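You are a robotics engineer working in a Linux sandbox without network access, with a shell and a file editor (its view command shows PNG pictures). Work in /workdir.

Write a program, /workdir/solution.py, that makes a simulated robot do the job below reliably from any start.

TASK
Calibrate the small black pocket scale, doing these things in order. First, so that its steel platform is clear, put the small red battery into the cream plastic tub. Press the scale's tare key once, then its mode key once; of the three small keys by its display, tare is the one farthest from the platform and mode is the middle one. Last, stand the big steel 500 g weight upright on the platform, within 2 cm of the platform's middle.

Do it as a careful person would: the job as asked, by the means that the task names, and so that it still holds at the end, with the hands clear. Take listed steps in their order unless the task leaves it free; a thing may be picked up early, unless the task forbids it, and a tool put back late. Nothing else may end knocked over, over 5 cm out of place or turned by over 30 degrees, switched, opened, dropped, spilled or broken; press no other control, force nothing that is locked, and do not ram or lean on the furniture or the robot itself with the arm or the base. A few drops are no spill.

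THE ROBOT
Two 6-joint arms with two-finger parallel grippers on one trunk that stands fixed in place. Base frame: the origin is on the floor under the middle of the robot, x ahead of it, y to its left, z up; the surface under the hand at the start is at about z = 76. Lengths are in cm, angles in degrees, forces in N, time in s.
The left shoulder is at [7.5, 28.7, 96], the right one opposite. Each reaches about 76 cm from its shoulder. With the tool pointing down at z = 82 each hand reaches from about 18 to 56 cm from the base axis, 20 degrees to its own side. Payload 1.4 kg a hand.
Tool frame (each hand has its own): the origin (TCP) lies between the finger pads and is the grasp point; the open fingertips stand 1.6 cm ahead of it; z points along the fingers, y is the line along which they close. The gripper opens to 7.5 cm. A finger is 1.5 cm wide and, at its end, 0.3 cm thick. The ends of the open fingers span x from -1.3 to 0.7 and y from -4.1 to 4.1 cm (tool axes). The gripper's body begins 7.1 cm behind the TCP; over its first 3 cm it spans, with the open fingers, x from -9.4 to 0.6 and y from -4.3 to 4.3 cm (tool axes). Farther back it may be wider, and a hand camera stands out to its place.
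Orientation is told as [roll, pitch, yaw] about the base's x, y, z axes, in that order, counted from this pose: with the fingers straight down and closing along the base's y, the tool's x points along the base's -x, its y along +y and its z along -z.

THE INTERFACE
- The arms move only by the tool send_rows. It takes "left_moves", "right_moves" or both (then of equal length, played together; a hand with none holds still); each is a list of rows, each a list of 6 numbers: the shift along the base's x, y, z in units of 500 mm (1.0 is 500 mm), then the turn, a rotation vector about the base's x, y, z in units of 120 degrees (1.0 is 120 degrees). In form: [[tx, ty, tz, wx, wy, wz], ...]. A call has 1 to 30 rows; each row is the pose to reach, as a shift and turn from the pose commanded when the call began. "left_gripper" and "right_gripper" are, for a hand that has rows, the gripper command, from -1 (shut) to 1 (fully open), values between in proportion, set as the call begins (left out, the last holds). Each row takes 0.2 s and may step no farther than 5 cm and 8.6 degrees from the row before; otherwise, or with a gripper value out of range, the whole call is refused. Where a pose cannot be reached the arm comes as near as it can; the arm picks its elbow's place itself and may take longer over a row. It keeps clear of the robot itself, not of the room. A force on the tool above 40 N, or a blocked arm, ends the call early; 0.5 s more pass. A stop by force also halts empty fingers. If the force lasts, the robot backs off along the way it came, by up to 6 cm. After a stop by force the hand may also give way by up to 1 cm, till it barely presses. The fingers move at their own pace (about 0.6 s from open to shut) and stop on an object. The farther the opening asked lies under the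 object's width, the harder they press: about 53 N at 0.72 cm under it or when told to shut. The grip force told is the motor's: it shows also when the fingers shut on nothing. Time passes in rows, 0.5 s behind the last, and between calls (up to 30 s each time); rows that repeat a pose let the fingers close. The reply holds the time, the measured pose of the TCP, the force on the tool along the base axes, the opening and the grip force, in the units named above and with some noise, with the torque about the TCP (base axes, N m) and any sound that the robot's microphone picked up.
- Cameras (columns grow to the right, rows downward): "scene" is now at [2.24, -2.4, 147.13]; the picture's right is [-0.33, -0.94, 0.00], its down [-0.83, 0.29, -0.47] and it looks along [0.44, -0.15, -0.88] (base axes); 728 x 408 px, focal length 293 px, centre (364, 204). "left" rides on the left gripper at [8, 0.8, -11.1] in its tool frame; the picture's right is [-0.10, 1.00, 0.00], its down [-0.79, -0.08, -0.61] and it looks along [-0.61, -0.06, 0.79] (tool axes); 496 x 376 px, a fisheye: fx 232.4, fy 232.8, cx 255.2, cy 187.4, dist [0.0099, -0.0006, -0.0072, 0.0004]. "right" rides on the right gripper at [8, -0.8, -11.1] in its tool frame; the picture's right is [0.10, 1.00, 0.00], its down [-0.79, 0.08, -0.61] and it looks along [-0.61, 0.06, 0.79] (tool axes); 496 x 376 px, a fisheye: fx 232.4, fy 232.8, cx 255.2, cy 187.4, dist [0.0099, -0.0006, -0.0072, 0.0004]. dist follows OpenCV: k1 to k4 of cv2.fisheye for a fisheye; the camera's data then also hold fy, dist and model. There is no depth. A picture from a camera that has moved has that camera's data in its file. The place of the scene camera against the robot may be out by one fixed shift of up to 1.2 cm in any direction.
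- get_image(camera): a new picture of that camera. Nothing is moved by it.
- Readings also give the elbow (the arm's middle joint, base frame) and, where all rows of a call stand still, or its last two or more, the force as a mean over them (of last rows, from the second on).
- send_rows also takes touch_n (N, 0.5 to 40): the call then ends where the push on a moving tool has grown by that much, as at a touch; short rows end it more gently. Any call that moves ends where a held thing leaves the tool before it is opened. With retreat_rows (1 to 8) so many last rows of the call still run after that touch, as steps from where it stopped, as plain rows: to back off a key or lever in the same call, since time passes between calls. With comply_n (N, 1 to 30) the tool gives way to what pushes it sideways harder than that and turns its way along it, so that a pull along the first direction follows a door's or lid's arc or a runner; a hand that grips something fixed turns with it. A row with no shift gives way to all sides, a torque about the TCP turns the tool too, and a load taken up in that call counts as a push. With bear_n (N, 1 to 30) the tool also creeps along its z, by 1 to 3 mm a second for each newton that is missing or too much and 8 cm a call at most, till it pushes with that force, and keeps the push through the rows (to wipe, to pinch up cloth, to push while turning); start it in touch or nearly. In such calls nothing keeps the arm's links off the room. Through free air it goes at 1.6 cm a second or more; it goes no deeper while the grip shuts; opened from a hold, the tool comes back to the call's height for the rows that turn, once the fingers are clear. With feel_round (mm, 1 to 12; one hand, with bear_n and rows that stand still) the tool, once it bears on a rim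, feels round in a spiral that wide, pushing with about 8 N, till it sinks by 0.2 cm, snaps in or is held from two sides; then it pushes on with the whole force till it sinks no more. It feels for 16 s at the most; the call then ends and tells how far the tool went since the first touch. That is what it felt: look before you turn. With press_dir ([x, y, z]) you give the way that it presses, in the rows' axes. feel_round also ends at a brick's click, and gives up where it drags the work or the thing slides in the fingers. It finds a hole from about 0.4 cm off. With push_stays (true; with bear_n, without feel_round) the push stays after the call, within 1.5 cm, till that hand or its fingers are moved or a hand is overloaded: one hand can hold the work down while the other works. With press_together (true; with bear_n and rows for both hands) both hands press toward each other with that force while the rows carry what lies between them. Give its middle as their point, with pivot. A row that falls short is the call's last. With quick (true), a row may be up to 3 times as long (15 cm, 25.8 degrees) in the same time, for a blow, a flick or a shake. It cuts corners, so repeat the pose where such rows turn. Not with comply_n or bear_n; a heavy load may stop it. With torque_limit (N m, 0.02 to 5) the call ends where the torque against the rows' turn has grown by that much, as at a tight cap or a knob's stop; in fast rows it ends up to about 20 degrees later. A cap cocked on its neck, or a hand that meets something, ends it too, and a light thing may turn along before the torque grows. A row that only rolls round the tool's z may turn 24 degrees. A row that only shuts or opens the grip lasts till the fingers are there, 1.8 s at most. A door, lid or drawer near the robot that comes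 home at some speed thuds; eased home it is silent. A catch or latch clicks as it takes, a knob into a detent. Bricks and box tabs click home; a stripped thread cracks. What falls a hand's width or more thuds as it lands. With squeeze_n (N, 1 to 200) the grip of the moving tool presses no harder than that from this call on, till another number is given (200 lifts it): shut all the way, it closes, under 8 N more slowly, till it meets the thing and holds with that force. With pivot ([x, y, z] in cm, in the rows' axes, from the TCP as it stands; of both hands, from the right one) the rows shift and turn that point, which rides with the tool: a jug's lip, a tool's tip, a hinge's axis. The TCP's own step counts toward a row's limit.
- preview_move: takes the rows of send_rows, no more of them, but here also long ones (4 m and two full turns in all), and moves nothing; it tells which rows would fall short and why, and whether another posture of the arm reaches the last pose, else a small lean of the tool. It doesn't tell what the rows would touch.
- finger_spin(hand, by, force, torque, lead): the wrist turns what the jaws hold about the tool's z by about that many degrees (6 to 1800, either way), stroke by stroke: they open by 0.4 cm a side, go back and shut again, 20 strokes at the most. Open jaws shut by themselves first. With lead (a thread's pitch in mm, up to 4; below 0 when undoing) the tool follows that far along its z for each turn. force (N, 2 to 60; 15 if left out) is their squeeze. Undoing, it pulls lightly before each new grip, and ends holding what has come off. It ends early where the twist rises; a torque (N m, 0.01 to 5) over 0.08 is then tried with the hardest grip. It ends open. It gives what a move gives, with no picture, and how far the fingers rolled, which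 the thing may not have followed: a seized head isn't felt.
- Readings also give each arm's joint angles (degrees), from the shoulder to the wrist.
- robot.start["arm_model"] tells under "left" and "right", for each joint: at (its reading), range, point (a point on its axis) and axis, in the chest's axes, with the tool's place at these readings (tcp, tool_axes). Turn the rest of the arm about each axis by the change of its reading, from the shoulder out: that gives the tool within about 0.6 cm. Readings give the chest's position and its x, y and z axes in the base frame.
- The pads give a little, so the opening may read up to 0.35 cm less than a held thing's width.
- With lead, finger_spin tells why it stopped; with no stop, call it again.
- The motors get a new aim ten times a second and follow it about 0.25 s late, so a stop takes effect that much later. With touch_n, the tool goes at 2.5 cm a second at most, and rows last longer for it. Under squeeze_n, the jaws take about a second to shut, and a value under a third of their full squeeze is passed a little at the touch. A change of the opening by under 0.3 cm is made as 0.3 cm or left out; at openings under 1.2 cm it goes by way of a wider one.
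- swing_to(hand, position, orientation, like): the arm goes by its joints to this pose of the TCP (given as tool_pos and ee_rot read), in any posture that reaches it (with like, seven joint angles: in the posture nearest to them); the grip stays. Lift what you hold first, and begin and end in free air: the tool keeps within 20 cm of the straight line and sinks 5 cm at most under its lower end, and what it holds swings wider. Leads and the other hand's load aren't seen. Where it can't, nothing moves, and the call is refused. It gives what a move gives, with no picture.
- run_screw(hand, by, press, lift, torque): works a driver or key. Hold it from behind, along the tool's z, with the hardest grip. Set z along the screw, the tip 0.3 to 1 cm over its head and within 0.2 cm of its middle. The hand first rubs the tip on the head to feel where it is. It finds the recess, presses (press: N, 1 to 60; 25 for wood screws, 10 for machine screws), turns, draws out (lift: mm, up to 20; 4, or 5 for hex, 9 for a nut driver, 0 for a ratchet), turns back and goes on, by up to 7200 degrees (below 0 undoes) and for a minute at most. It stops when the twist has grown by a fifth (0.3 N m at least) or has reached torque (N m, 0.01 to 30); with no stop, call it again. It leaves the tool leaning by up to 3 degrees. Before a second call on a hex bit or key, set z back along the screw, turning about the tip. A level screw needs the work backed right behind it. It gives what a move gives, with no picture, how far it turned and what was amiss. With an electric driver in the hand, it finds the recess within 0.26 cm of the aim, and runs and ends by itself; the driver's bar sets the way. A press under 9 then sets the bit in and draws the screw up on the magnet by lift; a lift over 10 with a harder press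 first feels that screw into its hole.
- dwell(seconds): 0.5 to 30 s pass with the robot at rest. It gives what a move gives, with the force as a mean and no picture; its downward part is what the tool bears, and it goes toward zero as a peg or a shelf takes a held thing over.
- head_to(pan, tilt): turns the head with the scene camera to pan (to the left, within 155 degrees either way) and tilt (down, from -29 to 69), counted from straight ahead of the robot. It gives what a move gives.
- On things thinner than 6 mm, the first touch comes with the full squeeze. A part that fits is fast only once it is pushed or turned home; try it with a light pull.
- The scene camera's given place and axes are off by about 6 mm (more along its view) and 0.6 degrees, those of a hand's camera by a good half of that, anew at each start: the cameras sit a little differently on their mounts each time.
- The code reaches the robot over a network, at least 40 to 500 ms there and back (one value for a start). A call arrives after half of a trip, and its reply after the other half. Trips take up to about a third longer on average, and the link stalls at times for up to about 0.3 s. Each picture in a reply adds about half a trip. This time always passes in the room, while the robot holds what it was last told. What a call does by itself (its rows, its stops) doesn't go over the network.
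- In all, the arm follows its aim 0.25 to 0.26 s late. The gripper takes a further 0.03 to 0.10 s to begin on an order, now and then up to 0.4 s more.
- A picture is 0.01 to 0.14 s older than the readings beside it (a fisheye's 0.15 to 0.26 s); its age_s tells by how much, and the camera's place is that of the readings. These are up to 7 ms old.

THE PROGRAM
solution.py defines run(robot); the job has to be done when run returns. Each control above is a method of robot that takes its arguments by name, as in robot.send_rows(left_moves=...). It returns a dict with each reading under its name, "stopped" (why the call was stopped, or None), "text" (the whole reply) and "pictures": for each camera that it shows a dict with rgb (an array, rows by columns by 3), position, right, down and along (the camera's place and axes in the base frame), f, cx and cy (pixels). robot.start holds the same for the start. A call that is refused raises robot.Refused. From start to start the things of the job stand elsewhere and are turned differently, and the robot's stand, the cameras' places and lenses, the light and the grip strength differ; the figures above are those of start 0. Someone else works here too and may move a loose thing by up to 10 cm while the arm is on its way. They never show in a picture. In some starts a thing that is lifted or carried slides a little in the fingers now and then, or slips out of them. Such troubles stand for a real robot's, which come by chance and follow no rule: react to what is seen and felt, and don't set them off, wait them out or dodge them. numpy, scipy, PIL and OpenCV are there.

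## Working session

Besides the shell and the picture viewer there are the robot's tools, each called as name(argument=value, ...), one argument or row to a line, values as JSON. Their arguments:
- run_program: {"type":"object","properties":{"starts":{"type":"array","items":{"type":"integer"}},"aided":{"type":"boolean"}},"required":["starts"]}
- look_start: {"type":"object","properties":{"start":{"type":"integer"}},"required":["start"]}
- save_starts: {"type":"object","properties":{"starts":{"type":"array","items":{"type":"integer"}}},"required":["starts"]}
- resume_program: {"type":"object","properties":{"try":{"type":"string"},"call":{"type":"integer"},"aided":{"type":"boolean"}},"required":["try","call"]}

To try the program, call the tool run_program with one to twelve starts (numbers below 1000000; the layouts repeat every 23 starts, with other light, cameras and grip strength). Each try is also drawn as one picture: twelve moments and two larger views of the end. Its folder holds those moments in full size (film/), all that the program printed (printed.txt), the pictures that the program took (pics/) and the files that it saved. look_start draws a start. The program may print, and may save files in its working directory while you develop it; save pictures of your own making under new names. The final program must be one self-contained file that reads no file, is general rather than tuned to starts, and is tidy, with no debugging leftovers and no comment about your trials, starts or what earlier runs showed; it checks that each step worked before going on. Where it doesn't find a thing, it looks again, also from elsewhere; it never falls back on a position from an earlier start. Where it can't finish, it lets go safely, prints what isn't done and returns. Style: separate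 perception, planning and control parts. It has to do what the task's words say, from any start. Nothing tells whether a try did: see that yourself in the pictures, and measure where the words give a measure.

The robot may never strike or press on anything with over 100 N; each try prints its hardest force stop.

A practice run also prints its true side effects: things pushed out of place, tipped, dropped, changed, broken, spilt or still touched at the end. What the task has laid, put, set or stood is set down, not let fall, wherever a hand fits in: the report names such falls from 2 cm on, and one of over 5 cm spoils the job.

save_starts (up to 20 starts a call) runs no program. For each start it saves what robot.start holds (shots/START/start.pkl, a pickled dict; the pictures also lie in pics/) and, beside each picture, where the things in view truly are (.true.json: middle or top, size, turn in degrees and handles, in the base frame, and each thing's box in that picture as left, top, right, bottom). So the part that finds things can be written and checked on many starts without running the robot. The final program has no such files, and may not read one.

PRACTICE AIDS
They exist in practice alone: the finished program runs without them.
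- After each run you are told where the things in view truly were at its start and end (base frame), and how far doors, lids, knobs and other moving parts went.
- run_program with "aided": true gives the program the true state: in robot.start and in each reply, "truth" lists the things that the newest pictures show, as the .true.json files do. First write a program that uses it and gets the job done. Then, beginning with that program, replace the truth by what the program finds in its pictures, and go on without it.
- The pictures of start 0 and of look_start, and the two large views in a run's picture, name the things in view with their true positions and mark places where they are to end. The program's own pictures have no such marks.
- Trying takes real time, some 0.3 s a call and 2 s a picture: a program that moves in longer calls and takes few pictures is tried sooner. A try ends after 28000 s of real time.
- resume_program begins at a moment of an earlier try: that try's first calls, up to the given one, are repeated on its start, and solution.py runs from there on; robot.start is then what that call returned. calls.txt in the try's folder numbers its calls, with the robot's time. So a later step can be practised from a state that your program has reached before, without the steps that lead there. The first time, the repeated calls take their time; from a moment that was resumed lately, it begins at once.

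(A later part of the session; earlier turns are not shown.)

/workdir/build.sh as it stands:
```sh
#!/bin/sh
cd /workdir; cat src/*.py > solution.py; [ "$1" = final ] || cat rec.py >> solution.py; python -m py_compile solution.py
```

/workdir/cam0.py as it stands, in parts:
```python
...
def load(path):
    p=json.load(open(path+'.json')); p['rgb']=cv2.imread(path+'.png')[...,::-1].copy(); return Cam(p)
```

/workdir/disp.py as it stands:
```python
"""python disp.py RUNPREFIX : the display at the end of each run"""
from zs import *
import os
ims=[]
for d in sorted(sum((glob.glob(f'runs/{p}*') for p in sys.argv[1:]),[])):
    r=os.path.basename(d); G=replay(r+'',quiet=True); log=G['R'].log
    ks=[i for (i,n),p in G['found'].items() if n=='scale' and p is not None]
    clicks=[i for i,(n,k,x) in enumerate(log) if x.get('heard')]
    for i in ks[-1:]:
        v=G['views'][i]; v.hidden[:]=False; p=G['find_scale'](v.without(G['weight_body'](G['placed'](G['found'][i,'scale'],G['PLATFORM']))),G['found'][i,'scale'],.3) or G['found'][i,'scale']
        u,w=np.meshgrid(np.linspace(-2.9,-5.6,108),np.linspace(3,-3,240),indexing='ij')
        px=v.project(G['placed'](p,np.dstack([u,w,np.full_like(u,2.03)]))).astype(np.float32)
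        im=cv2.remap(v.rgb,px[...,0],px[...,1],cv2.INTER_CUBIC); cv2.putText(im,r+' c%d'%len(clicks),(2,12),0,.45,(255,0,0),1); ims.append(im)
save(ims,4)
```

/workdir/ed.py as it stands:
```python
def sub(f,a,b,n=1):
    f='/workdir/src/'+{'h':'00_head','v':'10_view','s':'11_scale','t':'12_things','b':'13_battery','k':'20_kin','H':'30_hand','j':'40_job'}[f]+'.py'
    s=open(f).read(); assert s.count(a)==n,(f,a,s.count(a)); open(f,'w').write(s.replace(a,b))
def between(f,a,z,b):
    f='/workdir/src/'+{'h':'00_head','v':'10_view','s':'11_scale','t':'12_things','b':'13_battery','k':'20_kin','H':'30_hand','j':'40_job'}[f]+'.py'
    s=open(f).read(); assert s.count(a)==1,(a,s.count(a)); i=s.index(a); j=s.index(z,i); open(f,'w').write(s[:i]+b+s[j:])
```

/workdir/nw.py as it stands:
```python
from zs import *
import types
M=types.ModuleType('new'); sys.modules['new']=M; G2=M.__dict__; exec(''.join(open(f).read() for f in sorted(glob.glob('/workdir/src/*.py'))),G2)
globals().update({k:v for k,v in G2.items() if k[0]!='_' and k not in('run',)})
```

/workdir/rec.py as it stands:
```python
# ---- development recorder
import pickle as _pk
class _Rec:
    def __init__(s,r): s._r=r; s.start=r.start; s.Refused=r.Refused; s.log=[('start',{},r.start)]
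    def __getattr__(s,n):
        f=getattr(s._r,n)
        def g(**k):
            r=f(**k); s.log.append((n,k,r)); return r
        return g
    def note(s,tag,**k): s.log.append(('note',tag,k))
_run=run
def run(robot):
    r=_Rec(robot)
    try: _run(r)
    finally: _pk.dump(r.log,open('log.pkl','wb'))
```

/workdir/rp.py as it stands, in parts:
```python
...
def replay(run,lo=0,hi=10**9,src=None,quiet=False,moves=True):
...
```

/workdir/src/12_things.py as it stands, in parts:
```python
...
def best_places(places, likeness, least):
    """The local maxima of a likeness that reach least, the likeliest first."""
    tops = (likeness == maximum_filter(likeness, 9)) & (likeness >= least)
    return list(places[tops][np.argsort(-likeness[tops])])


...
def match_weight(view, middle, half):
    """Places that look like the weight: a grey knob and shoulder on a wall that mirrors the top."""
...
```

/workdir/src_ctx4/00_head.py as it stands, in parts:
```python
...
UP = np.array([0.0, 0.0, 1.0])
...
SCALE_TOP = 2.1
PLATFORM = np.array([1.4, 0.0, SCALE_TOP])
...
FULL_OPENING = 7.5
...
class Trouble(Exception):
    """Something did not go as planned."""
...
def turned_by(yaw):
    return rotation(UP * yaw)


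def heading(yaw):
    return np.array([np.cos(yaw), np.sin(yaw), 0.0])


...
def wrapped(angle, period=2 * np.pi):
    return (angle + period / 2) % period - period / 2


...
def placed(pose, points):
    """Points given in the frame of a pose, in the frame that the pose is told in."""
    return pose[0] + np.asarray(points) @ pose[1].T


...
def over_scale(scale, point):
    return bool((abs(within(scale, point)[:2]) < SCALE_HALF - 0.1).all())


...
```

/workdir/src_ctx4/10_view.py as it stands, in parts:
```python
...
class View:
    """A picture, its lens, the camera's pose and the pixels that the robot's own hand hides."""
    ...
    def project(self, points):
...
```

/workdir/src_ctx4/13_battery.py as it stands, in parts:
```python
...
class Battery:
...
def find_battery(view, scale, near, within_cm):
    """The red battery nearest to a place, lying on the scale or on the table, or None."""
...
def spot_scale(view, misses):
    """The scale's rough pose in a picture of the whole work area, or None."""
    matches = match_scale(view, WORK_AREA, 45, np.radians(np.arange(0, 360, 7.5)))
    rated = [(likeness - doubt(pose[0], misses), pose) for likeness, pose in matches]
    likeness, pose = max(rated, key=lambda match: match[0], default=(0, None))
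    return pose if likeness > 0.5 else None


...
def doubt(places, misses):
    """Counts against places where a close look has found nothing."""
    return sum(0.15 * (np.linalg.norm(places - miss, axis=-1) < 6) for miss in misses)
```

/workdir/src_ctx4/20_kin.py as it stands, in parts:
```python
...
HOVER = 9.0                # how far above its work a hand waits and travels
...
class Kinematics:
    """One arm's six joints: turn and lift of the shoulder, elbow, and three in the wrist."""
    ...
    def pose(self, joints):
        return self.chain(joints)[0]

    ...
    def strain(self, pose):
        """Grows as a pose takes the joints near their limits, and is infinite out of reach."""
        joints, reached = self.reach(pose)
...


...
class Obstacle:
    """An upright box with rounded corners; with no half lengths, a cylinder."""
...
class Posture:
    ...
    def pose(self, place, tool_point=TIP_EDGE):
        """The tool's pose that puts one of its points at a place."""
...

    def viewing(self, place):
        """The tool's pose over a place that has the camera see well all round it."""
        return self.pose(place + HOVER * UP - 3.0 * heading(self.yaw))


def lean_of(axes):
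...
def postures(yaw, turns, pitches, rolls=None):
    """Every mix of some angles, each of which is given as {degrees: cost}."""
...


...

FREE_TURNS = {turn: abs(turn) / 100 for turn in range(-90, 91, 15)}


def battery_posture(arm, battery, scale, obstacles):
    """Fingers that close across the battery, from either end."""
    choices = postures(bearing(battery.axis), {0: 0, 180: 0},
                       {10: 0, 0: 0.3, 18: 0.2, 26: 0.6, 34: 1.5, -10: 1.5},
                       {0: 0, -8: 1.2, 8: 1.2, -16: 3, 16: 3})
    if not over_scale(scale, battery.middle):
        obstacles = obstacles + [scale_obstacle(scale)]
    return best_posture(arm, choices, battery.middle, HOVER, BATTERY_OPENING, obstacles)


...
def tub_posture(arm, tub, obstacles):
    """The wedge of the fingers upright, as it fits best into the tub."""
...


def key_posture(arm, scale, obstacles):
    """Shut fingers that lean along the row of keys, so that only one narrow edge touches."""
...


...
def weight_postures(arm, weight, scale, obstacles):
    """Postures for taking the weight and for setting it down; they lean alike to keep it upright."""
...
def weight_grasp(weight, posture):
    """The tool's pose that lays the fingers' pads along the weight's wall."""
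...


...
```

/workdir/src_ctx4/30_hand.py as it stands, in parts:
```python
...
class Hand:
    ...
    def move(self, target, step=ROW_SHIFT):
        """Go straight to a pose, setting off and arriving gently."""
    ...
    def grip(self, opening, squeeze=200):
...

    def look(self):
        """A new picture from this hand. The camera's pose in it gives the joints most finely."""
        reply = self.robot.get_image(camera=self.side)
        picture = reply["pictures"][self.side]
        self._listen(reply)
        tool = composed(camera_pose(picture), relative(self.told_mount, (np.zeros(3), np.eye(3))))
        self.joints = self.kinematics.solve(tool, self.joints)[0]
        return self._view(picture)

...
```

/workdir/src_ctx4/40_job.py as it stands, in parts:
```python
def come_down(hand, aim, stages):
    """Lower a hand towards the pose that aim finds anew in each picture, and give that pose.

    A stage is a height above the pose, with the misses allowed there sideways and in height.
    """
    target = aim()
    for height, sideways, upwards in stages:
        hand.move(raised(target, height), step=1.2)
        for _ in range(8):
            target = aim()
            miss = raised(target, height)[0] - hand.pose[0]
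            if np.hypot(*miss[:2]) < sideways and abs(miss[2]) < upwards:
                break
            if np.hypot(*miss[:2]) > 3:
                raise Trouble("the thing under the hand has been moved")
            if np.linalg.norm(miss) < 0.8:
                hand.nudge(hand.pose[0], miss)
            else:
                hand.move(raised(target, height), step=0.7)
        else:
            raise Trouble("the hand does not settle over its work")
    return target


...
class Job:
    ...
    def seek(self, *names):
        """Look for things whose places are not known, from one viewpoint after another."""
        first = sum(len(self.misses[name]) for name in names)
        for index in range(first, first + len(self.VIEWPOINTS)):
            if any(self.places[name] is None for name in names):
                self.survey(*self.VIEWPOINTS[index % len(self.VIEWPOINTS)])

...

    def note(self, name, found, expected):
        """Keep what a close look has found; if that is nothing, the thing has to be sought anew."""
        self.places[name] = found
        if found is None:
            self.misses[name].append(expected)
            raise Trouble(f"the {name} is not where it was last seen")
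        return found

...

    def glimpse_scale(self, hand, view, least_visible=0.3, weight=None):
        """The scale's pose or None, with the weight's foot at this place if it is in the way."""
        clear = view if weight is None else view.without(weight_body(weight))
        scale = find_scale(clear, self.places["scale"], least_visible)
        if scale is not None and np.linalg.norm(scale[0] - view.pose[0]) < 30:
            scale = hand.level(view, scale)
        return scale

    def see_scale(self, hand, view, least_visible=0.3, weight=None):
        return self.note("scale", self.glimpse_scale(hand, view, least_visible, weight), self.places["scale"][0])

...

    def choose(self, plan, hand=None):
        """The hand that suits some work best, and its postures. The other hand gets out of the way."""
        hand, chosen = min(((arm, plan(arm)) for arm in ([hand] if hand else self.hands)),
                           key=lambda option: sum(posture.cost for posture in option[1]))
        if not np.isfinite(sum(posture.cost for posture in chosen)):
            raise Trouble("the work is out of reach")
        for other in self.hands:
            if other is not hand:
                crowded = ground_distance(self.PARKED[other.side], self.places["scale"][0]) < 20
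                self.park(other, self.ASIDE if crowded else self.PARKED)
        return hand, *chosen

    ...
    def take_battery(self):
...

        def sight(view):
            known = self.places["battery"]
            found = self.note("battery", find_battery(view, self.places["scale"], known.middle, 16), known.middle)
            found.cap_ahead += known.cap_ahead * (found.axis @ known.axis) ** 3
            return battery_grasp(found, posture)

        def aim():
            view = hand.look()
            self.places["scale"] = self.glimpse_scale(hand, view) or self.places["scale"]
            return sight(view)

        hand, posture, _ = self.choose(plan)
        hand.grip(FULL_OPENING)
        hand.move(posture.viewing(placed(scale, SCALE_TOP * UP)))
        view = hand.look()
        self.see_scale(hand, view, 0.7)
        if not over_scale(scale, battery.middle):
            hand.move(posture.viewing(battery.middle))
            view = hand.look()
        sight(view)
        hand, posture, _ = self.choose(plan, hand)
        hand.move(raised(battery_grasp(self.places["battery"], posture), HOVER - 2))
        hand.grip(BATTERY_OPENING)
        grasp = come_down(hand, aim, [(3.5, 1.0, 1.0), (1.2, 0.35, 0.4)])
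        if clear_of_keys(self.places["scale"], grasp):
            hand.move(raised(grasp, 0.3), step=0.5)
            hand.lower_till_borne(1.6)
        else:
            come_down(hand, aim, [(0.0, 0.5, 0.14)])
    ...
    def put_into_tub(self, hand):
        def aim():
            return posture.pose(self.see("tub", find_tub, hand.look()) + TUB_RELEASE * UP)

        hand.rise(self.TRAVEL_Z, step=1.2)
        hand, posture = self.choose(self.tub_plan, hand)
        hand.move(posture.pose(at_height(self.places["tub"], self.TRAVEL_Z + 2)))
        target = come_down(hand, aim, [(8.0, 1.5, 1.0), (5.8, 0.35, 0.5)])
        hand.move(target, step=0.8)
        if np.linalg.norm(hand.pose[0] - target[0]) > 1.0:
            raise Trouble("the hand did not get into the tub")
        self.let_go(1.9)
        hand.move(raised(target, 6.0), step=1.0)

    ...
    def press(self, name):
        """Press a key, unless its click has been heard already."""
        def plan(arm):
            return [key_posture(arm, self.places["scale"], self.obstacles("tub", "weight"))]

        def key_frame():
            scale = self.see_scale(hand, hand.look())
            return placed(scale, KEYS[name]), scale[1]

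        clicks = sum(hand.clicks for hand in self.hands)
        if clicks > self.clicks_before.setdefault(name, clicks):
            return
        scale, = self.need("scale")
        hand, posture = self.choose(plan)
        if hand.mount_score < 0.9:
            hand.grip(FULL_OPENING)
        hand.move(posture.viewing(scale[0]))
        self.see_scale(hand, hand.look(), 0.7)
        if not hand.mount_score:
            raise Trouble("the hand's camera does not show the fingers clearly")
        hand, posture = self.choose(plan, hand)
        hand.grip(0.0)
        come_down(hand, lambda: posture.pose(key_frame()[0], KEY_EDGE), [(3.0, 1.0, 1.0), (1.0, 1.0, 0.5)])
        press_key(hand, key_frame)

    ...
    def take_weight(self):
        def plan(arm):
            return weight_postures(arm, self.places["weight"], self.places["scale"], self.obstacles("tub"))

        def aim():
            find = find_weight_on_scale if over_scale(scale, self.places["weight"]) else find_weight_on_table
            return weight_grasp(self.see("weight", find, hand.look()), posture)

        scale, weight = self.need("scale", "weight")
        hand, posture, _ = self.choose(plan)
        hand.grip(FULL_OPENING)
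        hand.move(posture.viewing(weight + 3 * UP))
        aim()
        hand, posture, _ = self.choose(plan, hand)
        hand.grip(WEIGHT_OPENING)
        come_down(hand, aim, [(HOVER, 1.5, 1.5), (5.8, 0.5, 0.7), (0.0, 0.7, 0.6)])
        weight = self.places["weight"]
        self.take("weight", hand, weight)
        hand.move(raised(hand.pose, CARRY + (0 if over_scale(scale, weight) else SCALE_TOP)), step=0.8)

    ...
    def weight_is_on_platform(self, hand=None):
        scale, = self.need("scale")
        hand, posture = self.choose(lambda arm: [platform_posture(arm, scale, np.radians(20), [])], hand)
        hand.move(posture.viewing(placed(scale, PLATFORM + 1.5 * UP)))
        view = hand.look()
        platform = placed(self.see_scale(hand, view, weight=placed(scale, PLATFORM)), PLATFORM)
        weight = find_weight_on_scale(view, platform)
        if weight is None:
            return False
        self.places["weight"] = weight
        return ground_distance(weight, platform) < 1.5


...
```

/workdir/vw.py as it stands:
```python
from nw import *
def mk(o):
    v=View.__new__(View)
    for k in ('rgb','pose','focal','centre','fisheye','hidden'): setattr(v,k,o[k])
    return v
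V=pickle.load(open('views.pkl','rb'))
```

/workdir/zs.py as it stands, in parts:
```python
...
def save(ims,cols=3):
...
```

```bash
cd /workdir; python - <<'E'
from ed import *
sub('k','''
    def viewing(self, place):
        """The tool's pose over a place that has the camera see well all round it."""
        return self.pose(place + HOVER * UP - 3.0 * heading(self.yaw))
''','')
sub('k','''FREE_TURNS = {turn: abs(turn) / 100 for turn in range(-90, 91, 15)}

''','''FREE_TURNS = {turn: abs(turn) / 100 for turn in range(-90, 91, 15)}


def viewing_pose(arm, posture, place):
    """A pose from which the camera sees well all round a place; in this posture, if that suits."""
    turns = {turn: abs(turn) / 100 for turn in range(-180, 180, 30)}
    choices = [replace(posture, cost=0.0), *postures(posture.yaw, turns, {20: 2.0, 30: 2.3})]
    poses = [choice.pose(place + HOVER * UP - 3.0 * heading(choice.yaw)) for choice in choices]
    costs = [choice.cost + arm.kinematics.strain(pose) for choice, pose in zip(choices, poses)]
    return poses[np.argmin(costs)]

''')
sub('j','hand.move(posture.viewing(placed(scale, SCALE_TOP * UP)))\n        view = hand.look()','view = inspect(hand, posture, placed(scale, SCALE_TOP * UP))')
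sub('j','hand.move(posture.viewing(battery.middle))\n            view = hand.look()','view = inspect(hand, posture, battery.middle)')
sub('j','''        hand.move(posture.viewing(scale[0]))
        self.see_scale(hand, hand.look(), 0.7)''','''        self.see_scale(hand, inspect(hand, posture, scale[0]), 0.7)''')
sub('j','''        def aim():
            find = find_weight_on_scale if over_scale(scale, self.places["weight"]) else find_weight_on_table
            return weight_grasp(self.see("weight", find, hand.look()), posture)
''','''        def sight(view):
            on_scale = over_scale(scale, self.places["weight"])
            find = find_weight_on_scale if on_scale else find_weight_on_table
            return weight_grasp(self.see("weight", find, view), posture)
''')
sub('j','''        hand.move(posture.viewing(weight + 3 * UP))
        aim()
''','''        sight(inspect(hand, posture, weight + 3 * UP))
''')
sub('j','come_down(hand, aim, [(HOVER, 1.5, 1.5), (5.8, 0.5, 0.7), (0.0, 0.7, 0.6)])','come_down(hand, lambda: sight(hand.look()),\n                  [(HOVER, 1.5, 1.5), (5.8, 0.5, 0.7), (0.0, 0.7, 0.6)])')
sub('j','hand.move(posture.viewing(placed(scale, PLATFORM + 1.5 * UP)))\n        view = hand.look()','view = inspect(hand, posture, placed(scale, PLATFORM + 1.5 * UP))')
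sub('j','def come_down(','''def inspect(hand, posture, place):
    """A picture of a place from a hand's camera."""
    hand.move(viewing_pose(hand, posture, place))
    return hand.look()


def come_down(''')
between('j','    def note(self','    def glimpse_scale','''    def forget(self, name, reason):
        """Give up the place of a thing, so that it is sought anew, and rather elsewhere."""
        self.misses[name].append(self.places[name])
        self.places[name] = None
        raise Trouble(f"the {name} is {reason}")

    def note(self, name, found):
        """Keep what a close look has found."""
        if found is None:
            self.forget(name, "not where it was last seen")
        self.places[name] = found
        return found

    def see(self, name, find, view):
        return self.note(name, find(view, self.places[name]))

''')
sub('j','self.note("scale", self.glimpse_scale(hand, view, least_visible, weight), self.places["scale"][0])','self.note("scale", self.glimpse_scale(hand, view, least_visible, weight))')
sub('j','find_battery(view, self.places["scale"], known.middle, 16), known.middle)','find_battery(view, self.places["scale"], known.middle, 16))')
sub('b','likeness - doubt(pose[0], misses), pose)','likeness - doubt(pose[0], [miss[0] for miss in misses]), pose)')
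sub('j','first = sum(len(self.misses[name]) for name in names)','first = max(sum(len(self.misses[name]) for name in names) - 1, 0)')
sub('j','''    def choose(self, plan, hand=None):
        """The hand that suits some work best, and its postures. The other hand gets out of the way."""''','''    def choose(self, name, plan, hand=None):
        """The best hand for the work on a thing, and its postures. The other hand makes way."""''')
sub('j','raise Trouble("the work is out of reach")','self.forget(name, "out of reach")')
sub('j','''self.choose(plan)
        hand.grip(FULL_OPENING)
        view =''','''self.choose("battery", plan)
        hand.grip(FULL_OPENING)
        view =''')
sub('j','''        sight(view)
        hand, posture, _ = self.choose(plan, hand)''','''        sight(view)
        hand, posture, _ = self.choose("battery", plan, hand)''')
sub('j','self.choose(self.tub_plan, hand)','self.choose("tub", self.tub_plan, hand)',2)
sub('j','hand, posture = self.choose(plan)','hand, posture = self.choose("scale", plan)')
sub('j','hand, posture = self.choose(plan, hand)','hand, posture = self.choose("scale", plan, hand)')
sub('j','hand, posture, _ = self.choose(plan)','hand, posture, _ = self.choose("weight", plan)')
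sub('j','hand, posture, _ = self.choose(plan, hand)','hand, posture, _ = self.choose("weight", plan, hand)')
sub('j','self.choose(\n            lambda arm: [platform','self.choose(\n            "scale", lambda arm: [platform')
sub('j','self.choose(lambda arm: [platform','self.choose("scale", lambda arm: [platform')
E
grep -n "self.choose\|\.viewing" src/40_job.py | cut -c1-140
```

```text
309:        hand, posture, _ = self.choose("battery", plan)
316:        hand, posture, _ = self.choose("battery", plan, hand)
332:        hand, posture = self.choose("tub", self.tub_plan, hand)
343:        hand, posture = self.choose("tub", self.tub_plan, hand)
363:        hand, posture = self.choose("scale", plan)
369:        hand, posture = self.choose("scale", plan, hand)
397:        hand, posture, _ = self.choose("weight", plan)
400:        hand, posture, _ = self.choose("weight", plan, hand)
420:        hand, posture = self.choose(
441:        hand, posture = self.choose("scale", lambda arm: [platform_posture(arm, scale, np.radians(20), [])], hand)
```

```bash
cd /workdir; cat > t20.py <<'E'
from nw import *
import json,time
class Arm:
    def __init__(s,S,h): s.kinematics=Kinematics(S,h)
    def has_room(s,p): return True
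for st in range(23):
    S=pickle.load(open(f'shots/{st}/start.pkl','rb'))
    T={}
    for f in sorted(glob.glob(f'shots/{st}/pics/*.true.json')):
        j=json.load(open(f)); j=j if isinstance(j,list) else j.get('things',j)
        for t in j:
            if t['name']!='battery' or t['centre'][2]>78: T[t['name']]=t
    try:
        sc=T['pocket scale']; scale=(np.array(sc['centre'][:2]+[76.]),turned_by(np.radians(sc['yaw']+90)))
        tub=np.array(T['spent battery tub']['centre'][:2]+[76.]); w=np.array(T['calibration weight']['centre'][:2]+[76.])
        b=Battery(np.array(T['battery']['centre']),heading(np.radians(T['battery']['yaw'])),0)
    except KeyError as e: print(st,'missing',e); continue
    ot,ow=Obstacle((tub,np.eye(3)),3.6,6),Obstacle((w,np.eye(3)),1.9,6.6)
    t=time.time(); out=[]
    f=lambda p:'%d/%d/%d=%.1f'%(np.degrees(wrapped(p.yaw)),round(np.degrees(p.pitch)),round(np.degrees(p.roll)),p.cost)
    K={h:Arm(S,h) for h in ('left','right')}
    for name,fn,pl in (('B',lambda k:(battery_posture(k,b,scale,[ot,ow]),tub_posture(k,tub,[ow])),scale[0]+2*UP),('K',lambda k:(key_posture(k,scale,[ot,ow]),),scale[0]),('W',lambda k:weight_postures(k,w,scale,[ot]),w+3*UP)):
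        r=sorted(((sum(p.cost for p in ps),h,ps) for h in K for ps in [fn(K[h])]),key=lambda x:x[0])
        vp=viewing_pose(K[r[0][1]],r[0][2][0],pl)
        out.append(name+r[0][1][0]+' '.join(f(p) for p in r[0][2])+('' if np.allclose(vp[1],r[0][2][0].axes) else '*'))
    print(st,*out)
E
time python t20.py
```

```text
0 Bl-86/18/0=2.7 -15/22/0=1.8 Kr0/30/0=1.8 Wr29/20/0=1.6 0/20/0=2.1
1 Bl22/18/0=2.8 -30/22/0=1.9 Kr0/30/0=2.2 Wr23/20/0=2.1 0/20/0=2.5
2 Bl-49/18/0=2.7 -14/22/0=2.1 Kr0/30/0=2.4 Wr28/27/0=2.6 0/27/0=2.7
3 Bl-18/18/0=2.7 -30/22/0=2.0 Kr0/30/0=2.4 Wr6/20/0=1.9 15/20/0=3.0
4 Br-61/10/0=1.3 29/22/0=2.1 Kr-45/30/0=1.7 Wr-37/12/0=1.6 -45/12/0=1.5
5 Bl-34/10/0=2.2 5/22/0=2.0 Kl0/30/0=2.1 Wr32/20/0=1.6 15/20/0=2.8
6 Bl-102/26/0=3.2 -13/22/0=1.6 Kr0/30/0=2.2 Wr10/20/0=1.5 0/20/0=2.5
7 Bl-77/18/0=2.6 -34/22/0=1.5 Kr0/30/0=2.2 Wr16/20/0=2.0 0/20/0=2.5
8 Bl-120/10/8=3.7 0/22/0=1.8 Kr0/30/0=2.2 Wr25/20/0=2.0 0/20/0=2.5
9 Bl-70/26/0=3.2 -13/22/0=2.3 Kr0/30/0=2.4 Wr17/20/0=2.1 15/20/0=3.0
10 Bl6/18/0=2.7 -15/22/0=2.0 Kr0/30/0=2.0 Wr-3/20/0=1.7 0/20/0=2.3
11 Bl-98/10/0=2.2 -36/22/0=1.5 Kr0/30/0=2.0 Wr29/20/0=1.5 0/20/0=2.3
12 Bl-117/10/8=3.7 -17/22/0=2.3* Kr0/30/0=2.2 Wr1/20/0=2.4 0/20/0=2.5
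13 Bl-22/18/0=2.7 -16/22/0=1.9 Kr0/30/0=2.2 Wr25/20/0=2.3 0/20/0=2.5
14 Bl2/18/0=2.6 -24/22/0=1.8 Kr0/30/0=2.4 Wr14/20/0=2.3 15/20/0=3.0
15 Bl-6/10/0=2.3 -12/22/0=1.5 Kl0/30/0=2.1 Wr16/20/0=1.8 15/20/0=2.8
16 Bl45/10/0=2.5 -17/22/0=1.7 Kl0/30/0=2.1 Wr17/20/0=2.2 15/20/0=2.8
17 Bl-63/10/0=2.4 -37/22/0=1.9 Kr0/30/0=1.8 Wr6/20/0=1.6 0/20/0=2.1
18 Bl-17/10/0=2.2 -31/22/0=1.9 Kr0/30/0=2.2 Wr12/20/0=2.0 0/20/0=2.5
19 Bl-13/34/0=4.4 -18/22/0=2.1 Kr0/30/0=2.6 Wr16/34/0=3.2 0/34/0=2.9
20 Bl-3/10/0=2.3 -43/22/0=1.7 Kr0/30/0=1.8 Wr22/20/0=2.0 0/20/0=2.1
21 Bl-24/10/0=2.2 -33/22/0=1.6 Kr0/30/0=2.0 Wr16/20/0=1.8 0/20/0=2.3
22 Bl-39/10/0=2.1 -28/22/0=1.8 Kr0/30/0=2.0 Wr19/20/0=1.7 0/20/0=2.3
real	1m5.869s
user	1m5.770s
sys	0m0.123s
```

```bash
cd /workdir; ./build.sh
```

```text
(no output)
```

run_program(
  starts=[4,12,11,13,15,19],
  aided=true,
)

```text
start 4: the program ran to its end; ended at 277 s after 307 calls; force stops 0; side effects: none; picture: runs/017_start4/film.png
truly, at the start (base frame, cm): battery middle [31.9, -25.9, 78.6], turned -61.0 degrees; spent battery tub middle [42.1, -9.3, 79.0], turned -25.0 degrees; calibration weight middle [24.0, -44.0, 79.3], turned 144.0 degrees; pocket scale platform top [35.3, -28.2, 78.1], turned -135.0 degrees; pocket scale middle [34.3, -27.2, 77.1], turned -135.0 degrees; tester slider middle [18.2, -58.8, 77.7], slid to 0.0 (shut 0.0, open 2.0); woven mat middle [50.2, -46.0, 76.1], its own corners [[54.8, -18.0, 76.1], [22.3, -50.6, 76.1], [45.6, -73.9, 76.1], [78.1, -41.4, 76.1]], 100% lying open; battery tester middle [17.4, -62.6, 77.0], turned -135.0 degrees
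truly, at the end (base frame, cm): battery middle [42.1, -8.7, 76.9], turned 24.0 degrees; spent battery tub middle [42.1, -9.3, 79.0], turned -25.0 degrees; calibration weight middle [35.5, -28.1, 81.4], turned 132.0 degrees; pocket scale platform top [35.3, -28.2, 78.1], turned -135.0 degrees; pocket scale middle [34.3, -27.2, 77.1], turned -135.0 degrees; tester slider middle [18.2, -58.8, 77.7], slid to 0.0 (shut 0.0, open 2.0); woven mat middle [50.2, -46.0, 76.1], its own corners [[54.8, -18.0, 76.1], [22.3, -50.6, 76.1], [45.6, -73.9, 76.1], [78.1, -41.4, 76.1]], 100% lying open; battery tester middle [17.4, -62.6, 77.0], turned -135.0 degrees
truly, parts that move: tester slider slides from 0 (shut) to 20 (open) mm: 0 at the start, 0 to 0 on the way, 0 at the end; left work table drawer slides from 0 (shut) to 661 (open) mm: 0 at the start, 0 to 0 on the way, 0 at the end; tare key slides from 0 (shut) to 1 (open) mm: -0 at the start, -0 to -0 on the way, -0 at the end; mode key slides from 0 (shut) to 1 (open) mm: -0 at the start, -0 to -0 on the way, -0 at the end; power key slides from 0 (shut) to 1 (open) mm: -0 at the start, -0 to -0 on the way, -0 at the end; right work table drawer slides from 0 (shut) to 661 (open) mm: 0 at the start, 0 to 0 on the way, 0 at the end; case hook turns from 0 (shut) to 70 (open) degrees: 0 at the start, 0 to 0 on the way, 0 at the end; weight case lid turns from 0 (shut) to 92 (open) degrees: -0 at the start, -0 to -0 on the way, -0 at the end
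Trouble: what the right hand held has slipped.
Trouble: the right arm stopped short: stopped in row 6 (right hand): the held thing left the tool; the commanded pose is now the measured one.
The job is done.

start 12: the program ran to its end; ended at 182 s after 96 calls; force stops 0; side effects: none; picture: runs/017_start12/film.png
truly, at the start (base frame, cm): battery middle [43.9, -2.2, 78.5], turned 62.0 degrees; spent battery tub middle [49.6, 16.2, 79.0], turned 20.0 degrees; calibration weight middle [54.0, -28.7, 79.3], turned -79.0 degrees; pocket scale platform top [49.9, -5.0, 78.1], turned -90.0 degrees; pocket scale middle [48.5, -5.0, 77.1], turned -90.0 degrees; tester slider middle [59.4, -38.7, 77.7], slid to 0.0 (shut 0.0, open 2.0); weighing dish middle [60.5, 22.5, 77.1], turned -90.0 degrees
truly, at the end (base frame, cm): battery middle [50.0, 16.0, 76.9], turned 158.0 degrees; spent battery tub middle [49.6, 16.2, 79.0], turned 20.0 degrees; tare key middle [43.7, -7.0, 77.9], slid to -0.0 (shut 0.0, open 0.1); mode key middle [44.3, -7.0, 77.9], slid to -0.0 (shut 0.0, open 0.1); calibration weight middle [49.7, -5.0, 81.4], turned -79.0 degrees; pocket scale platform top [49.9, -5.0, 78.1], turned -90.0 degrees; power key middle [45.0, -7.0, 77.9], slid to -0.0 (shut 0.0, open 0.1); tester slider middle [59.4, -38.7, 77.7], slid to 0.0 (shut 0.0, open 2.0); pocket scale middle [48.5, -5.0, 77.1], turned -90.0 degrees; battery tester middle [61.6, -42.0, 77.0], turned -90.0 degrees; weighing dish middle [60.5, 22.5, 77.1], turned -90.0 degrees
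truly, parts that move: tester slider slides from 0 (shut) to 20 (open) mm: 0 at the start, 0 to 0 on the way, 0 at the end; left work table drawer slides from 0 (shut) to 661 (open) mm: 0 at the start, 0 to 0 on the way, 0 at the end; right work table drawer slides from 0 (shut) to 661 (open) mm: 0 at the start, 0 to 0 on the way, 0 at the end; tare key slides from 0 (shut) to 1 (open) mm: -0 at the start, -0 to -0 on the way, -0 at the end; mode key slides from 0 (shut) to 1 (open) mm: -0 at the start, -0 to -0 on the way, -0 at the end; power key slides from 0 (shut) to 1 (open) mm: -0 at the start, -0 to -0 on the way, -0 at the end; case hook turns from 0 (shut) to 70 (open) degrees: 0 at the start, 0 to 0 on the way, 0 at the end; weight case lid turns from 0 (shut) to 92 (open) degrees: -0 at the start, -0 to -0 on the way, -0 at the end
The job is done.

start 11: the program ran to its end; ended at 175 s after 125 calls; force stops 0; side effects: none; picture: runs/017_start11/film.png
truly, at the start (base frame, cm): battery middle [39.8, 1.8, 78.6], turned 82.0 degrees; spent battery tub middle [30.1, 12.3, 79.0], turned -43.0 degrees; calibration weight middle [31.5, -15.5, 79.3], turned 99.0 degrees; pocket scale platform top [39.9, 0.0, 78.1], turned -90.0 degrees; pocket scale middle [38.5, 0.0, 77.1], turned -90.0 degrees; weighing dish middle [50.5, 27.5, 77.1], turned -90.0 degrees; small weighing dish middle [60.0, 27.5, 76.8], turned -90.0 degrees; tester slider middle [49.4, -33.7, 77.7], slid to 0.0 (shut 0.0, open 2.0); woven mat middle [63.0, -2.0, 76.1], its own corners [[46.5, 21.0, 76.1], [46.5, -25.0, 76.1], [79.5, -25.0, 76.1], [79.5, 21.0, 76.1]], 100% lying open
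truly, at the end (base frame, cm): battery middle [30.2, 12.2, 76.9], turned 148.0 degrees; spent battery tub middle [30.1, 12.3, 79.0], turned -43.0 degrees; calibration weight middle [39.6, 0.0, 81.4], turned 73.0 degrees; pocket scale platform top [39.9, 0.0, 78.1], turned -90.0 degrees; tester slider middle [49.4, -33.7, 77.7], slid to 0.0 (shut 0.0, open 2.0); weighing dish middle [50.5, 27.5, 77.1], turned -90.0 degrees; battery tester middle [51.6, -37.0, 77.0], turned -90.0 degrees; teaspoon middle [55.0, 47.0, 76.7], turned -82.0 degrees; wash bowl middle [35.0, -65.5, 78.8], turned -90.0 degrees; pocket scale middle [38.5, 0.0, 77.1], turned -90.0 degrees; small weighing dish middle [60.0, 27.5, 76.8], turned -90.0 degrees; battery middle [58.0, -46.2, 76.9], turned 0.0 degrees; lid middle [65.0, 39.0, 84.2], turned -82.0 degrees
truly, parts that move: tester slider slides from 0 (shut) to 20 (open) mm: 0 at the start, 0 to 0 on the way, 0 at the end; mode key slides from 0 (shut) to 1 (open) mm: -0 at the start, -0 to -0 on the way, -0 at the end; power key slides from 0 (shut) to 1 (open) mm: -0 at the start, -0 to -0 on the way, -0 at the end; tare key slides from 0 (shut) to 1 (open) mm: -0 at the start, -0 to -0 on the way, -0 at the end; case hook turns from 0 (shut) to 70 (open) degrees: 0 at the start, 0 to 0 on the way, 0 at the end
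The job is done.

start 13: the program ran to its end; ended at 170 s after 101 calls; force stops 0; side effects: none; picture: runs/017_start13/film.png
truly, at the start (base frame, cm): battery middle [47.4, 1.8, 78.6], turned 158.0 degrees; spent battery tub middle [43.1, 19.0, 79.0], turned -146.0 degrees; calibration weight middle [48.3, -9.6, 79.3], turned 36.0 degrees; pocket scale platform top [44.9, 0.0, 78.1], turned -90.0 degrees; pocket scale middle [43.5, 0.0, 77.1], turned -90.0 degrees; weighing dish middle [55.5, 27.5, 77.1], turned -90.0 degrees; tester slider middle [54.4, -33.7, 77.7], slid to 0.0 (shut 0.0, open 2.0); battery tester middle [56.6, -37.0, 77.0], turned -90.0 degrees; small weighing dish middle [65.0, 27.5, 76.8], turned -90.0 degrees
truly, at the end (base frame, cm): battery middle [42.8, 19.2, 76.9], turned 167.0 degrees; spent battery tub middle [43.1, 19.1, 79.0], turned -144.0 degrees; tare key middle [38.6, -2.0, 77.9], slid to -0.0 (shut 0.0, open 0.1); mode key middle [39.3, -2.0, 77.9], slid to -0.0 (shut 0.0, open 0.1); calibration weight middle [44.3, 0.1, 81.4], turned 7.0 degrees; pocket scale platform top [44.9, 0.0, 78.1], turned -90.0 degrees; tester slider middle [54.4, -33.7, 77.7], slid to 0.0 (shut 0.0, open 2.0); weighing dish middle [55.5, 27.5, 77.1], turned -90.0 degrees; battery tester middle [56.6, -37.0, 77.0], turned -90.0 degrees; power key middle [39.9, -2.0, 77.9], slid to -0.0 (shut 0.0, open 0.1); wash bowl middle [40.0, -65.5, 78.8], turned -90.0 degrees; pocket scale middle [43.5, 0.0, 77.1], turned -90.0 degrees; teaspoon middle [60.0, 47.0, 76.7], turned -82.0 degrees; battery middle [63.0, -46.2, 76.9], turned 0.0 degrees
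truly, parts that move: tester slider slides from 0 (shut) to 20 (open) mm: 0 at the start, 0 to 0 on the way, 0 at the end; left work table drawer slides from 0 (shut) to 661 (open) mm: 0 at the start, 0 to 0 on the way, 0 at the end; tare key slides from 0 (shut) to 1 (open) mm: -0 at the start, -0 to -0 on the way, -0 at the end; mode key slides from 0 (shut) to 1 (open) mm: -0 at the start, -0 to -0 on the way, -0 at the end; power key slides from 0 (shut) to 1 (open) mm: -0 at the start, -0 to -0 on the way, -0 at the end; right work table drawer slides from 0 (shut) to 661 (open) mm: 0 at the start, 0 to 0 on the way, 0 at the end; case hook turns from 0 (shut) to 70 (open) degrees: 0 at the start, 0 to 0 on the way, 0 at the end; tester needle turns from -44 (shut) to 46 (open) degrees: -44 at the start, -44 to -44 on the way, -44 at the end
The job is done.

start 15: the program ran to its end; ended at 179 s after 102 calls; force stops 0; side effects: none; picture: runs/017_start15/film.png
truly, at the start (base frame, cm): battery middle [41.3, 1.8, 78.5], turned -7.0 degrees; spent battery tub middle [34.8, 23.7, 79.0], turned -49.0 degrees; calibration weight middle [40.4, -20.1, 79.3], turned 86.0 degrees; pocket scale platform top [44.9, 5.0, 78.1], turned -90.0 degrees; pocket scale middle [43.5, 5.0, 77.1], turned -90.0 degrees; tester slider middle [54.4, -28.7, 77.7], slid to 0.0 (shut 0.0, open 2.0); weighing dish middle [55.5, 32.5, 77.1], turned -90.0 degrees; battery tester middle [56.6, -32.0, 77.0], turned -90.0 degrees
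truly, at the end (base frame, cm): battery middle [34.8, 23.8, 76.9], turned -14.0 degrees; spent battery tub middle [34.7, 23.8, 79.0], turned -49.0 degrees; tare key middle [38.6, 3.0, 77.9], slid to -0.0 (shut 0.0, open 0.1); mode key middle [39.3, 3.0, 77.9], slid to -0.0 (shut 0.0, open 0.1); calibration weight middle [44.6, 5.1, 81.4], turned 73.0 degrees; pocket scale platform top [44.9, 5.0, 78.1], turned -90.0 degrees; tester slider middle [54.4, -28.7, 77.7], slid to 0.0 (shut 0.0, open 2.0); battery tester middle [56.6, -32.0, 77.0], turned -90.0 degrees; wash bowl middle [40.0, -60.5, 78.8], turned -90.0 degrees; weighing dish middle [55.5, 32.5, 77.1], turned -90.0 degrees; power key middle [39.9, 3.0, 77.9], slid to -0.0 (shut 0.0, open 0.1); pocket scale middle [43.5, 5.0, 77.1], turned -90.0 degrees; battery middle [63.0, -41.2, 76.9], turned 0.0 degrees; battery middle [63.0, -43.7, 76.9], turned 0.0 degrees
truly, parts that move: tester slider slides from 0 (shut) to 20 (open) mm: 0 at the start, 0 to 0 on the way, 0 at the end; right work table drawer slides from 0 (shut) to 661 (open) mm: 0 at the start, 0 to 0 on the way, 0 at the end; left work table drawer slides from 0 (shut) to 661 (open) mm: 0 at the start, 0 to 0 on the way, 0 at the end; tare key slides from 0 (shut) to 1 (open) mm: -0 at the start, -0 to -0 on the way, -0 at the end; mode key slides from 0 (shut) to 1 (open) mm: -0 at the start, -0 to -0 on the way, -0 at the end; power key slides from 0 (shut) to 1 (open) mm: -0 at the start, -0 to -0 on the way, -0 at the end; case hook turns from 0 (shut) to 70 (open) degrees: 0 at the start, 0 to 0 on the way, 0 at the end
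The job is done.

start 19: the program ran to its end; ended at 252 s after 136 calls; force stops 0; side effects: none; picture: runs/017_start19/film.png
truly, at the start (base frame, cm): battery middle [55.6, 1.0, 78.6], turned 167.0 degrees; spent battery tub middle [46.5, 16.3, 79.0], turned -147.0 degrees; calibration weight middle [52.3, -16.0, 79.3], turned -49.0 degrees; pocket scale platform top [54.9, 0.0, 78.1], turned -90.0 degrees; pocket scale middle [53.5, 0.0, 77.1], turned -90.0 degrees; weighing dish middle [65.5, 27.5, 77.1], turned -90.0 degrees
truly, at the end (base frame, cm): battery middle [46.4, 16.4, 76.9], turned 166.0 degrees; spent battery tub middle [46.2, 16.4, 79.0], turned -147.0 degrees; calibration weight middle [52.3, -16.0, 79.3], turned -49.0 degrees; pocket scale platform top [54.9, 0.0, 78.1], turned -90.0 degrees
truly, parts that move: tester slider slides from 0 (shut) to 20 (open) mm: 0 at the start, 0 to 0 on the way, 0 at the end; left work table drawer slides from 0 (shut) to 661 (open) mm: 0 at the start, 0 to 0 on the way, 0 at the end; right work table drawer slides from 0 (shut) to 661 (open) mm: 0 at the start, 0 to 0 on the way, 0 at the end; tare key slides from 0 (shut) to 1 (open) mm: -0 at the start, -0 to -0 on the way, -0 at the end; mode key slides from 0 (shut) to 1 (open) mm: -0 at the start, -0 to -0 on the way, -0 at the end; power key slides from 0 (shut) to 1 (open) mm: -0 at the start, -0 to -0 on the way, -0 at the end; case hook turns from 0 (shut) to 70 (open) degrees: 0 at the start, 0 to 0 on the way, 0 at the end; weight case lid turns from 0 (shut) to 92 (open) degrees: -0 at the start, -0 to -0 on the way, -0 at the end
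Trouble: the thing under the hand has been moved.
Trouble: the weight is not where it was last seen.
Trouble: the weight is not where it was last seen.
Trouble: the weight is out of reach.
Trouble: the weight is out of reach.
Trouble: the weight is not where it was last seen.
Not done: standing the weight on the platform.
```

```bash
cd /workdir; python rp.py 017_start19 70 2>&1 | grep -v nudge | cut -c1-140 | head -70; python disp.py 017
```

```text
70    scale (n1 s0.98 v0.84) [54.46 -1.17 76.  ] tilt 0.3 edge-tare [0.86 0.21 1.  ]
72    scale (n1 s0.96 v0.83) [54.47 -1.17 76.07] tilt 0.2 edge-tare [0.83 0.13 0.85]
74    scale (n1 s0.95 v0.75) [54.28 -1.36 75.94] tilt 0.3 edge-tare [0.79 0.09 0.16]
76    scale (n1 s0.96 v0.73) [54.36 -1.21 75.98] tilt 0.2 edge-tare [ 0.63 -0.02  0.18]
77   !! None click
77   tap 0.18010513878036397 6.5
78 r move [50.6  -2.86 85.06] err [-0.15 -0.13  0.06]
79   grip 7.5 7.47
80 r move [ 50.84 -17.18  88.12] err [ 0.01 -0.07  0.12]
81    weight_on_table (n2 s0.98 v1.00) [ 53.02 -17.13  75.65] rel [  2.17   0.04 -12.49]
82   grip 6.6 6.59
83    weight_on_table (n1 s0.95 v1.00) [ 53.27 -17.07  75.5 ] rel [  2.31   0.1  -12.68]
84 r move [ 52.63 -17.21  86.07] err [-0.1   0.01 -0.03]
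85    weight_on_table (n1 s0.93 v1.00) [ 53.29 -16.93  75.56] rel [  0.67   0.27 -10.5 ]
86 r move [ 52.9  -17.09  83.05] err [ 0.15 -0.02  0.09]
87    weight_on_table (n1 s0.91 v1.00) [ 53.36 -16.89  75.63] rel [ 0.45  0.22 -7.41]
88 r move [ 52.65 -17.12  77.08] err [-0.17 -0.09 -0.15]
89    weight_on_table (n22 s0.67 v0.68) [ 56.33 -15.91  76.72] rel [ 3.63  1.22 -0.33]
89 >> Trouble: the thing under the hand has been moved.
90 r move [ 52.83 -17.09  85.08] err [0.13 0.04 0.08]
91   grip 7.5 7.47
92 r move [ 53.51 -16.65  88.77] err [0.06 0.07 0.05]
93    weight_on_table (n2 s0.93 v1.00) [ 52.98 -16.95  75.72] rel [ -0.54  -0.28 -13.09]
94   grip 6.6 6.59
95    weight_on_table (n1 s0.86 v1.00) [ 53.08 -16.96  75.63] rel [ -0.46  -0.26 -13.18]
96 r move [ 52.44 -17.11  85.99] err [-0.1   0.   -0.24]
97    weight_on_table (n1 s0.86 v1.00) [ 53.06 -17.06  75.58] rel [  0.66   0.01 -10.39]
98 r move [ 52.58 -17.18  83.17] err [0.04 0.03 0.19]
99    weight_on_table (n1 s0.84 v1.00) [ 53.28 -17.01  75.66] rel [ 0.72  0.19 -7.52]
100 r move [ 52.69 -17.02  77.27] err [-0.06  0.14  0.  ]
101    weight_on_table (n30 s0.78 v1.00) None rel None
101 >> Trouble: the weight is not where it was last seen.
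102 r move [ 52.78 -17.1   84.9 ] err [ 0.1  -0.07 -0.1 ]
103 r move [ 25.49 -32.1   99.66] err [ 0.02 -0.1   0.32]
106   grip 7.5 7.47
107 l move [60.48 25.98 87.95] err [ 0.03  0.04 -0.05]
108    weight_on_table (n44 s0.59 v1.00) None rel None
108 >> Trouble: the weight is not where it was last seen.
109 l move [25.62 31.9  99.34] err [ 0.14 -0.1   0.  ]
110 r move [ 17.47 -13.84  99.14] err [ 0.02  0.17 -0.21]
112 >> Trouble: the weight is out of reach.
113 l move [17.3  14.03 99.37] err [-0.14  0.04  0.03]
114 r move [ 25.42 -32.    99.3 ] err [-0.03  0.   -0.04]
116 >> Trouble: the weight is out of reach.
117 l move [25.44 32.13 99.33] err [-0.03  0.12 -0.01]
120 r move [ 17.56 -14.02  99.28] err [ 0.09 -0.03 -0.06]
124   grip 7.5 7.47
125 r move [ 38.69 -13.07  88.  ] err [-0.08  0.07  0.  ]
126    weight_on_table (n2 s1.00 v1.00) [ 52.86 -17.51  75.57] rel [ 14.17  -4.41 -12.43]
127   grip 6.6 6.59
128    weight_on_table (n1 s0.93 v1.00) [ 53.32 -17.57  75.34] rel [ 14.63  -4.46 -12.66]
129 r move [ 52.63 -17.77  86.04] err [-0.16 -0.06  0.1 ]
130    weight_on_table (n1 s1.00 v1.00) [ 53.31 -16.99  75.57] rel [  0.66   0.79 -10.45]
131 r move [ 52.8  -17.07  82.99] err [0.03 0.06 0.02]
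132    weight_on_table (n1 s0.93 v1.00) [ 53.35 -17.    75.64] rel [ 0.53  0.08 -7.33]
133 r move [ 52.8  -17.11  77.43] err [-0.03  0.02  0.19]
134    weight_on_table (n44 s0.70 v1.00) None rel None
134 >> Trouble: the weight is not where it was last seen.
135 r move [ 52.85 -17.21  84.74] err [ 0.07 -0.06 -0.26]
136 r move [ 25.62 -31.99  99.59] err [0.15 0.01 0.25]
136 >> Not done: standing the weight on the platform.
views [7, 10, 12, 14, 16, 24, 26, 28, 33, 36, 38, 40, 42, 43, 45, 47, 49, 51, 55, 57, 59, 61, 62, 64, 66, 68, 70, 72, 74, 76, 81, 83, 85, 87
```

View /workdir/v/a.png

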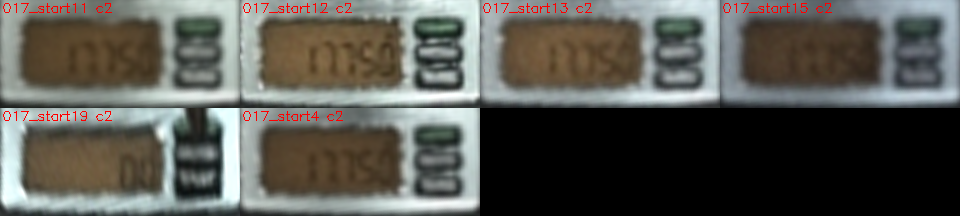

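```bash
cd /workdir; cat > t46.py <<'E'
from nw import *
G=replay('017_start19',quiet=True); L=G['R'].log
w=np.array([52.3,-16,76.])
ims=[cv2.resize(G['views'][101].rgb,(364,276))]
sc=(np.array([53.5,0,76.]),np.eye(3))
for i,(n,k,r) in enumerate(L):
    if n=='get_image' and k['camera']=='scene':
        v=View(r['pictures']['scene']); pl,lk=match_weight(v,sc[0],45)
        c=best_places(pl,lk,.3)[:5]
        print(i,[(p[:2].round().tolist(),round(float(lk[(pl==p).all(-1)][0]),2)) for p in c])
        if len(ims)<3:
            o=np.round(v.project(sc[0])).astype(int); im=v.rgb[max(o[1]-92,0):o[1]+92,o[0]-121:o[0]+121]; ims.append(cv2.resize(im,(364,276),interpolation=cv2.INTER_CUBIC))
save(ims)
E
python t46.py
```

```text
4 [([42.0, 44.0], 0.7), ([40.0, -44.0], 0.67), ([16.0, -44.0], 0.61), ([54.0, -16.0], 0.59), ([70.0, -43.0], 0.59)]
105 [([40.0, -44.0], 0.63), ([16.0, -44.0], 0.6), ([70.0, -43.0], 0.59), ([54.0, -16.0], 0.57), ([84.0, 8.0], 0.56)]
112 [([84.0, 8.0], 0.69), ([29.0, -11.0], 0.63), ([64.0, 26.0], 0.61), ([85.0, 14.0], 0.57), ([42.0, -11.0], 0.56)]
116 [([30.0, 12.0], 0.81), ([68.0, -43.0], 0.69), ([52.0, -16.0], 0.67), ([35.0, 12.0], 0.64), ([82.0, 8.0], 0.63)]
119 [([42.0, 44.0], 0.69), ([40.0, -43.0], 0.62), ([16.0, -44.0], 0.6), ([54.0, -16.0], 0.6), ([84.0, 8.0], 0.58)]
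122 [([84.0, 8.0], 0.69), ([29.0, -12.0], 0.64), ([64.0, 26.0], 0.61), ([42.0, -12.0], 0.6), ([85.0, 14.0], 0.57)]
```

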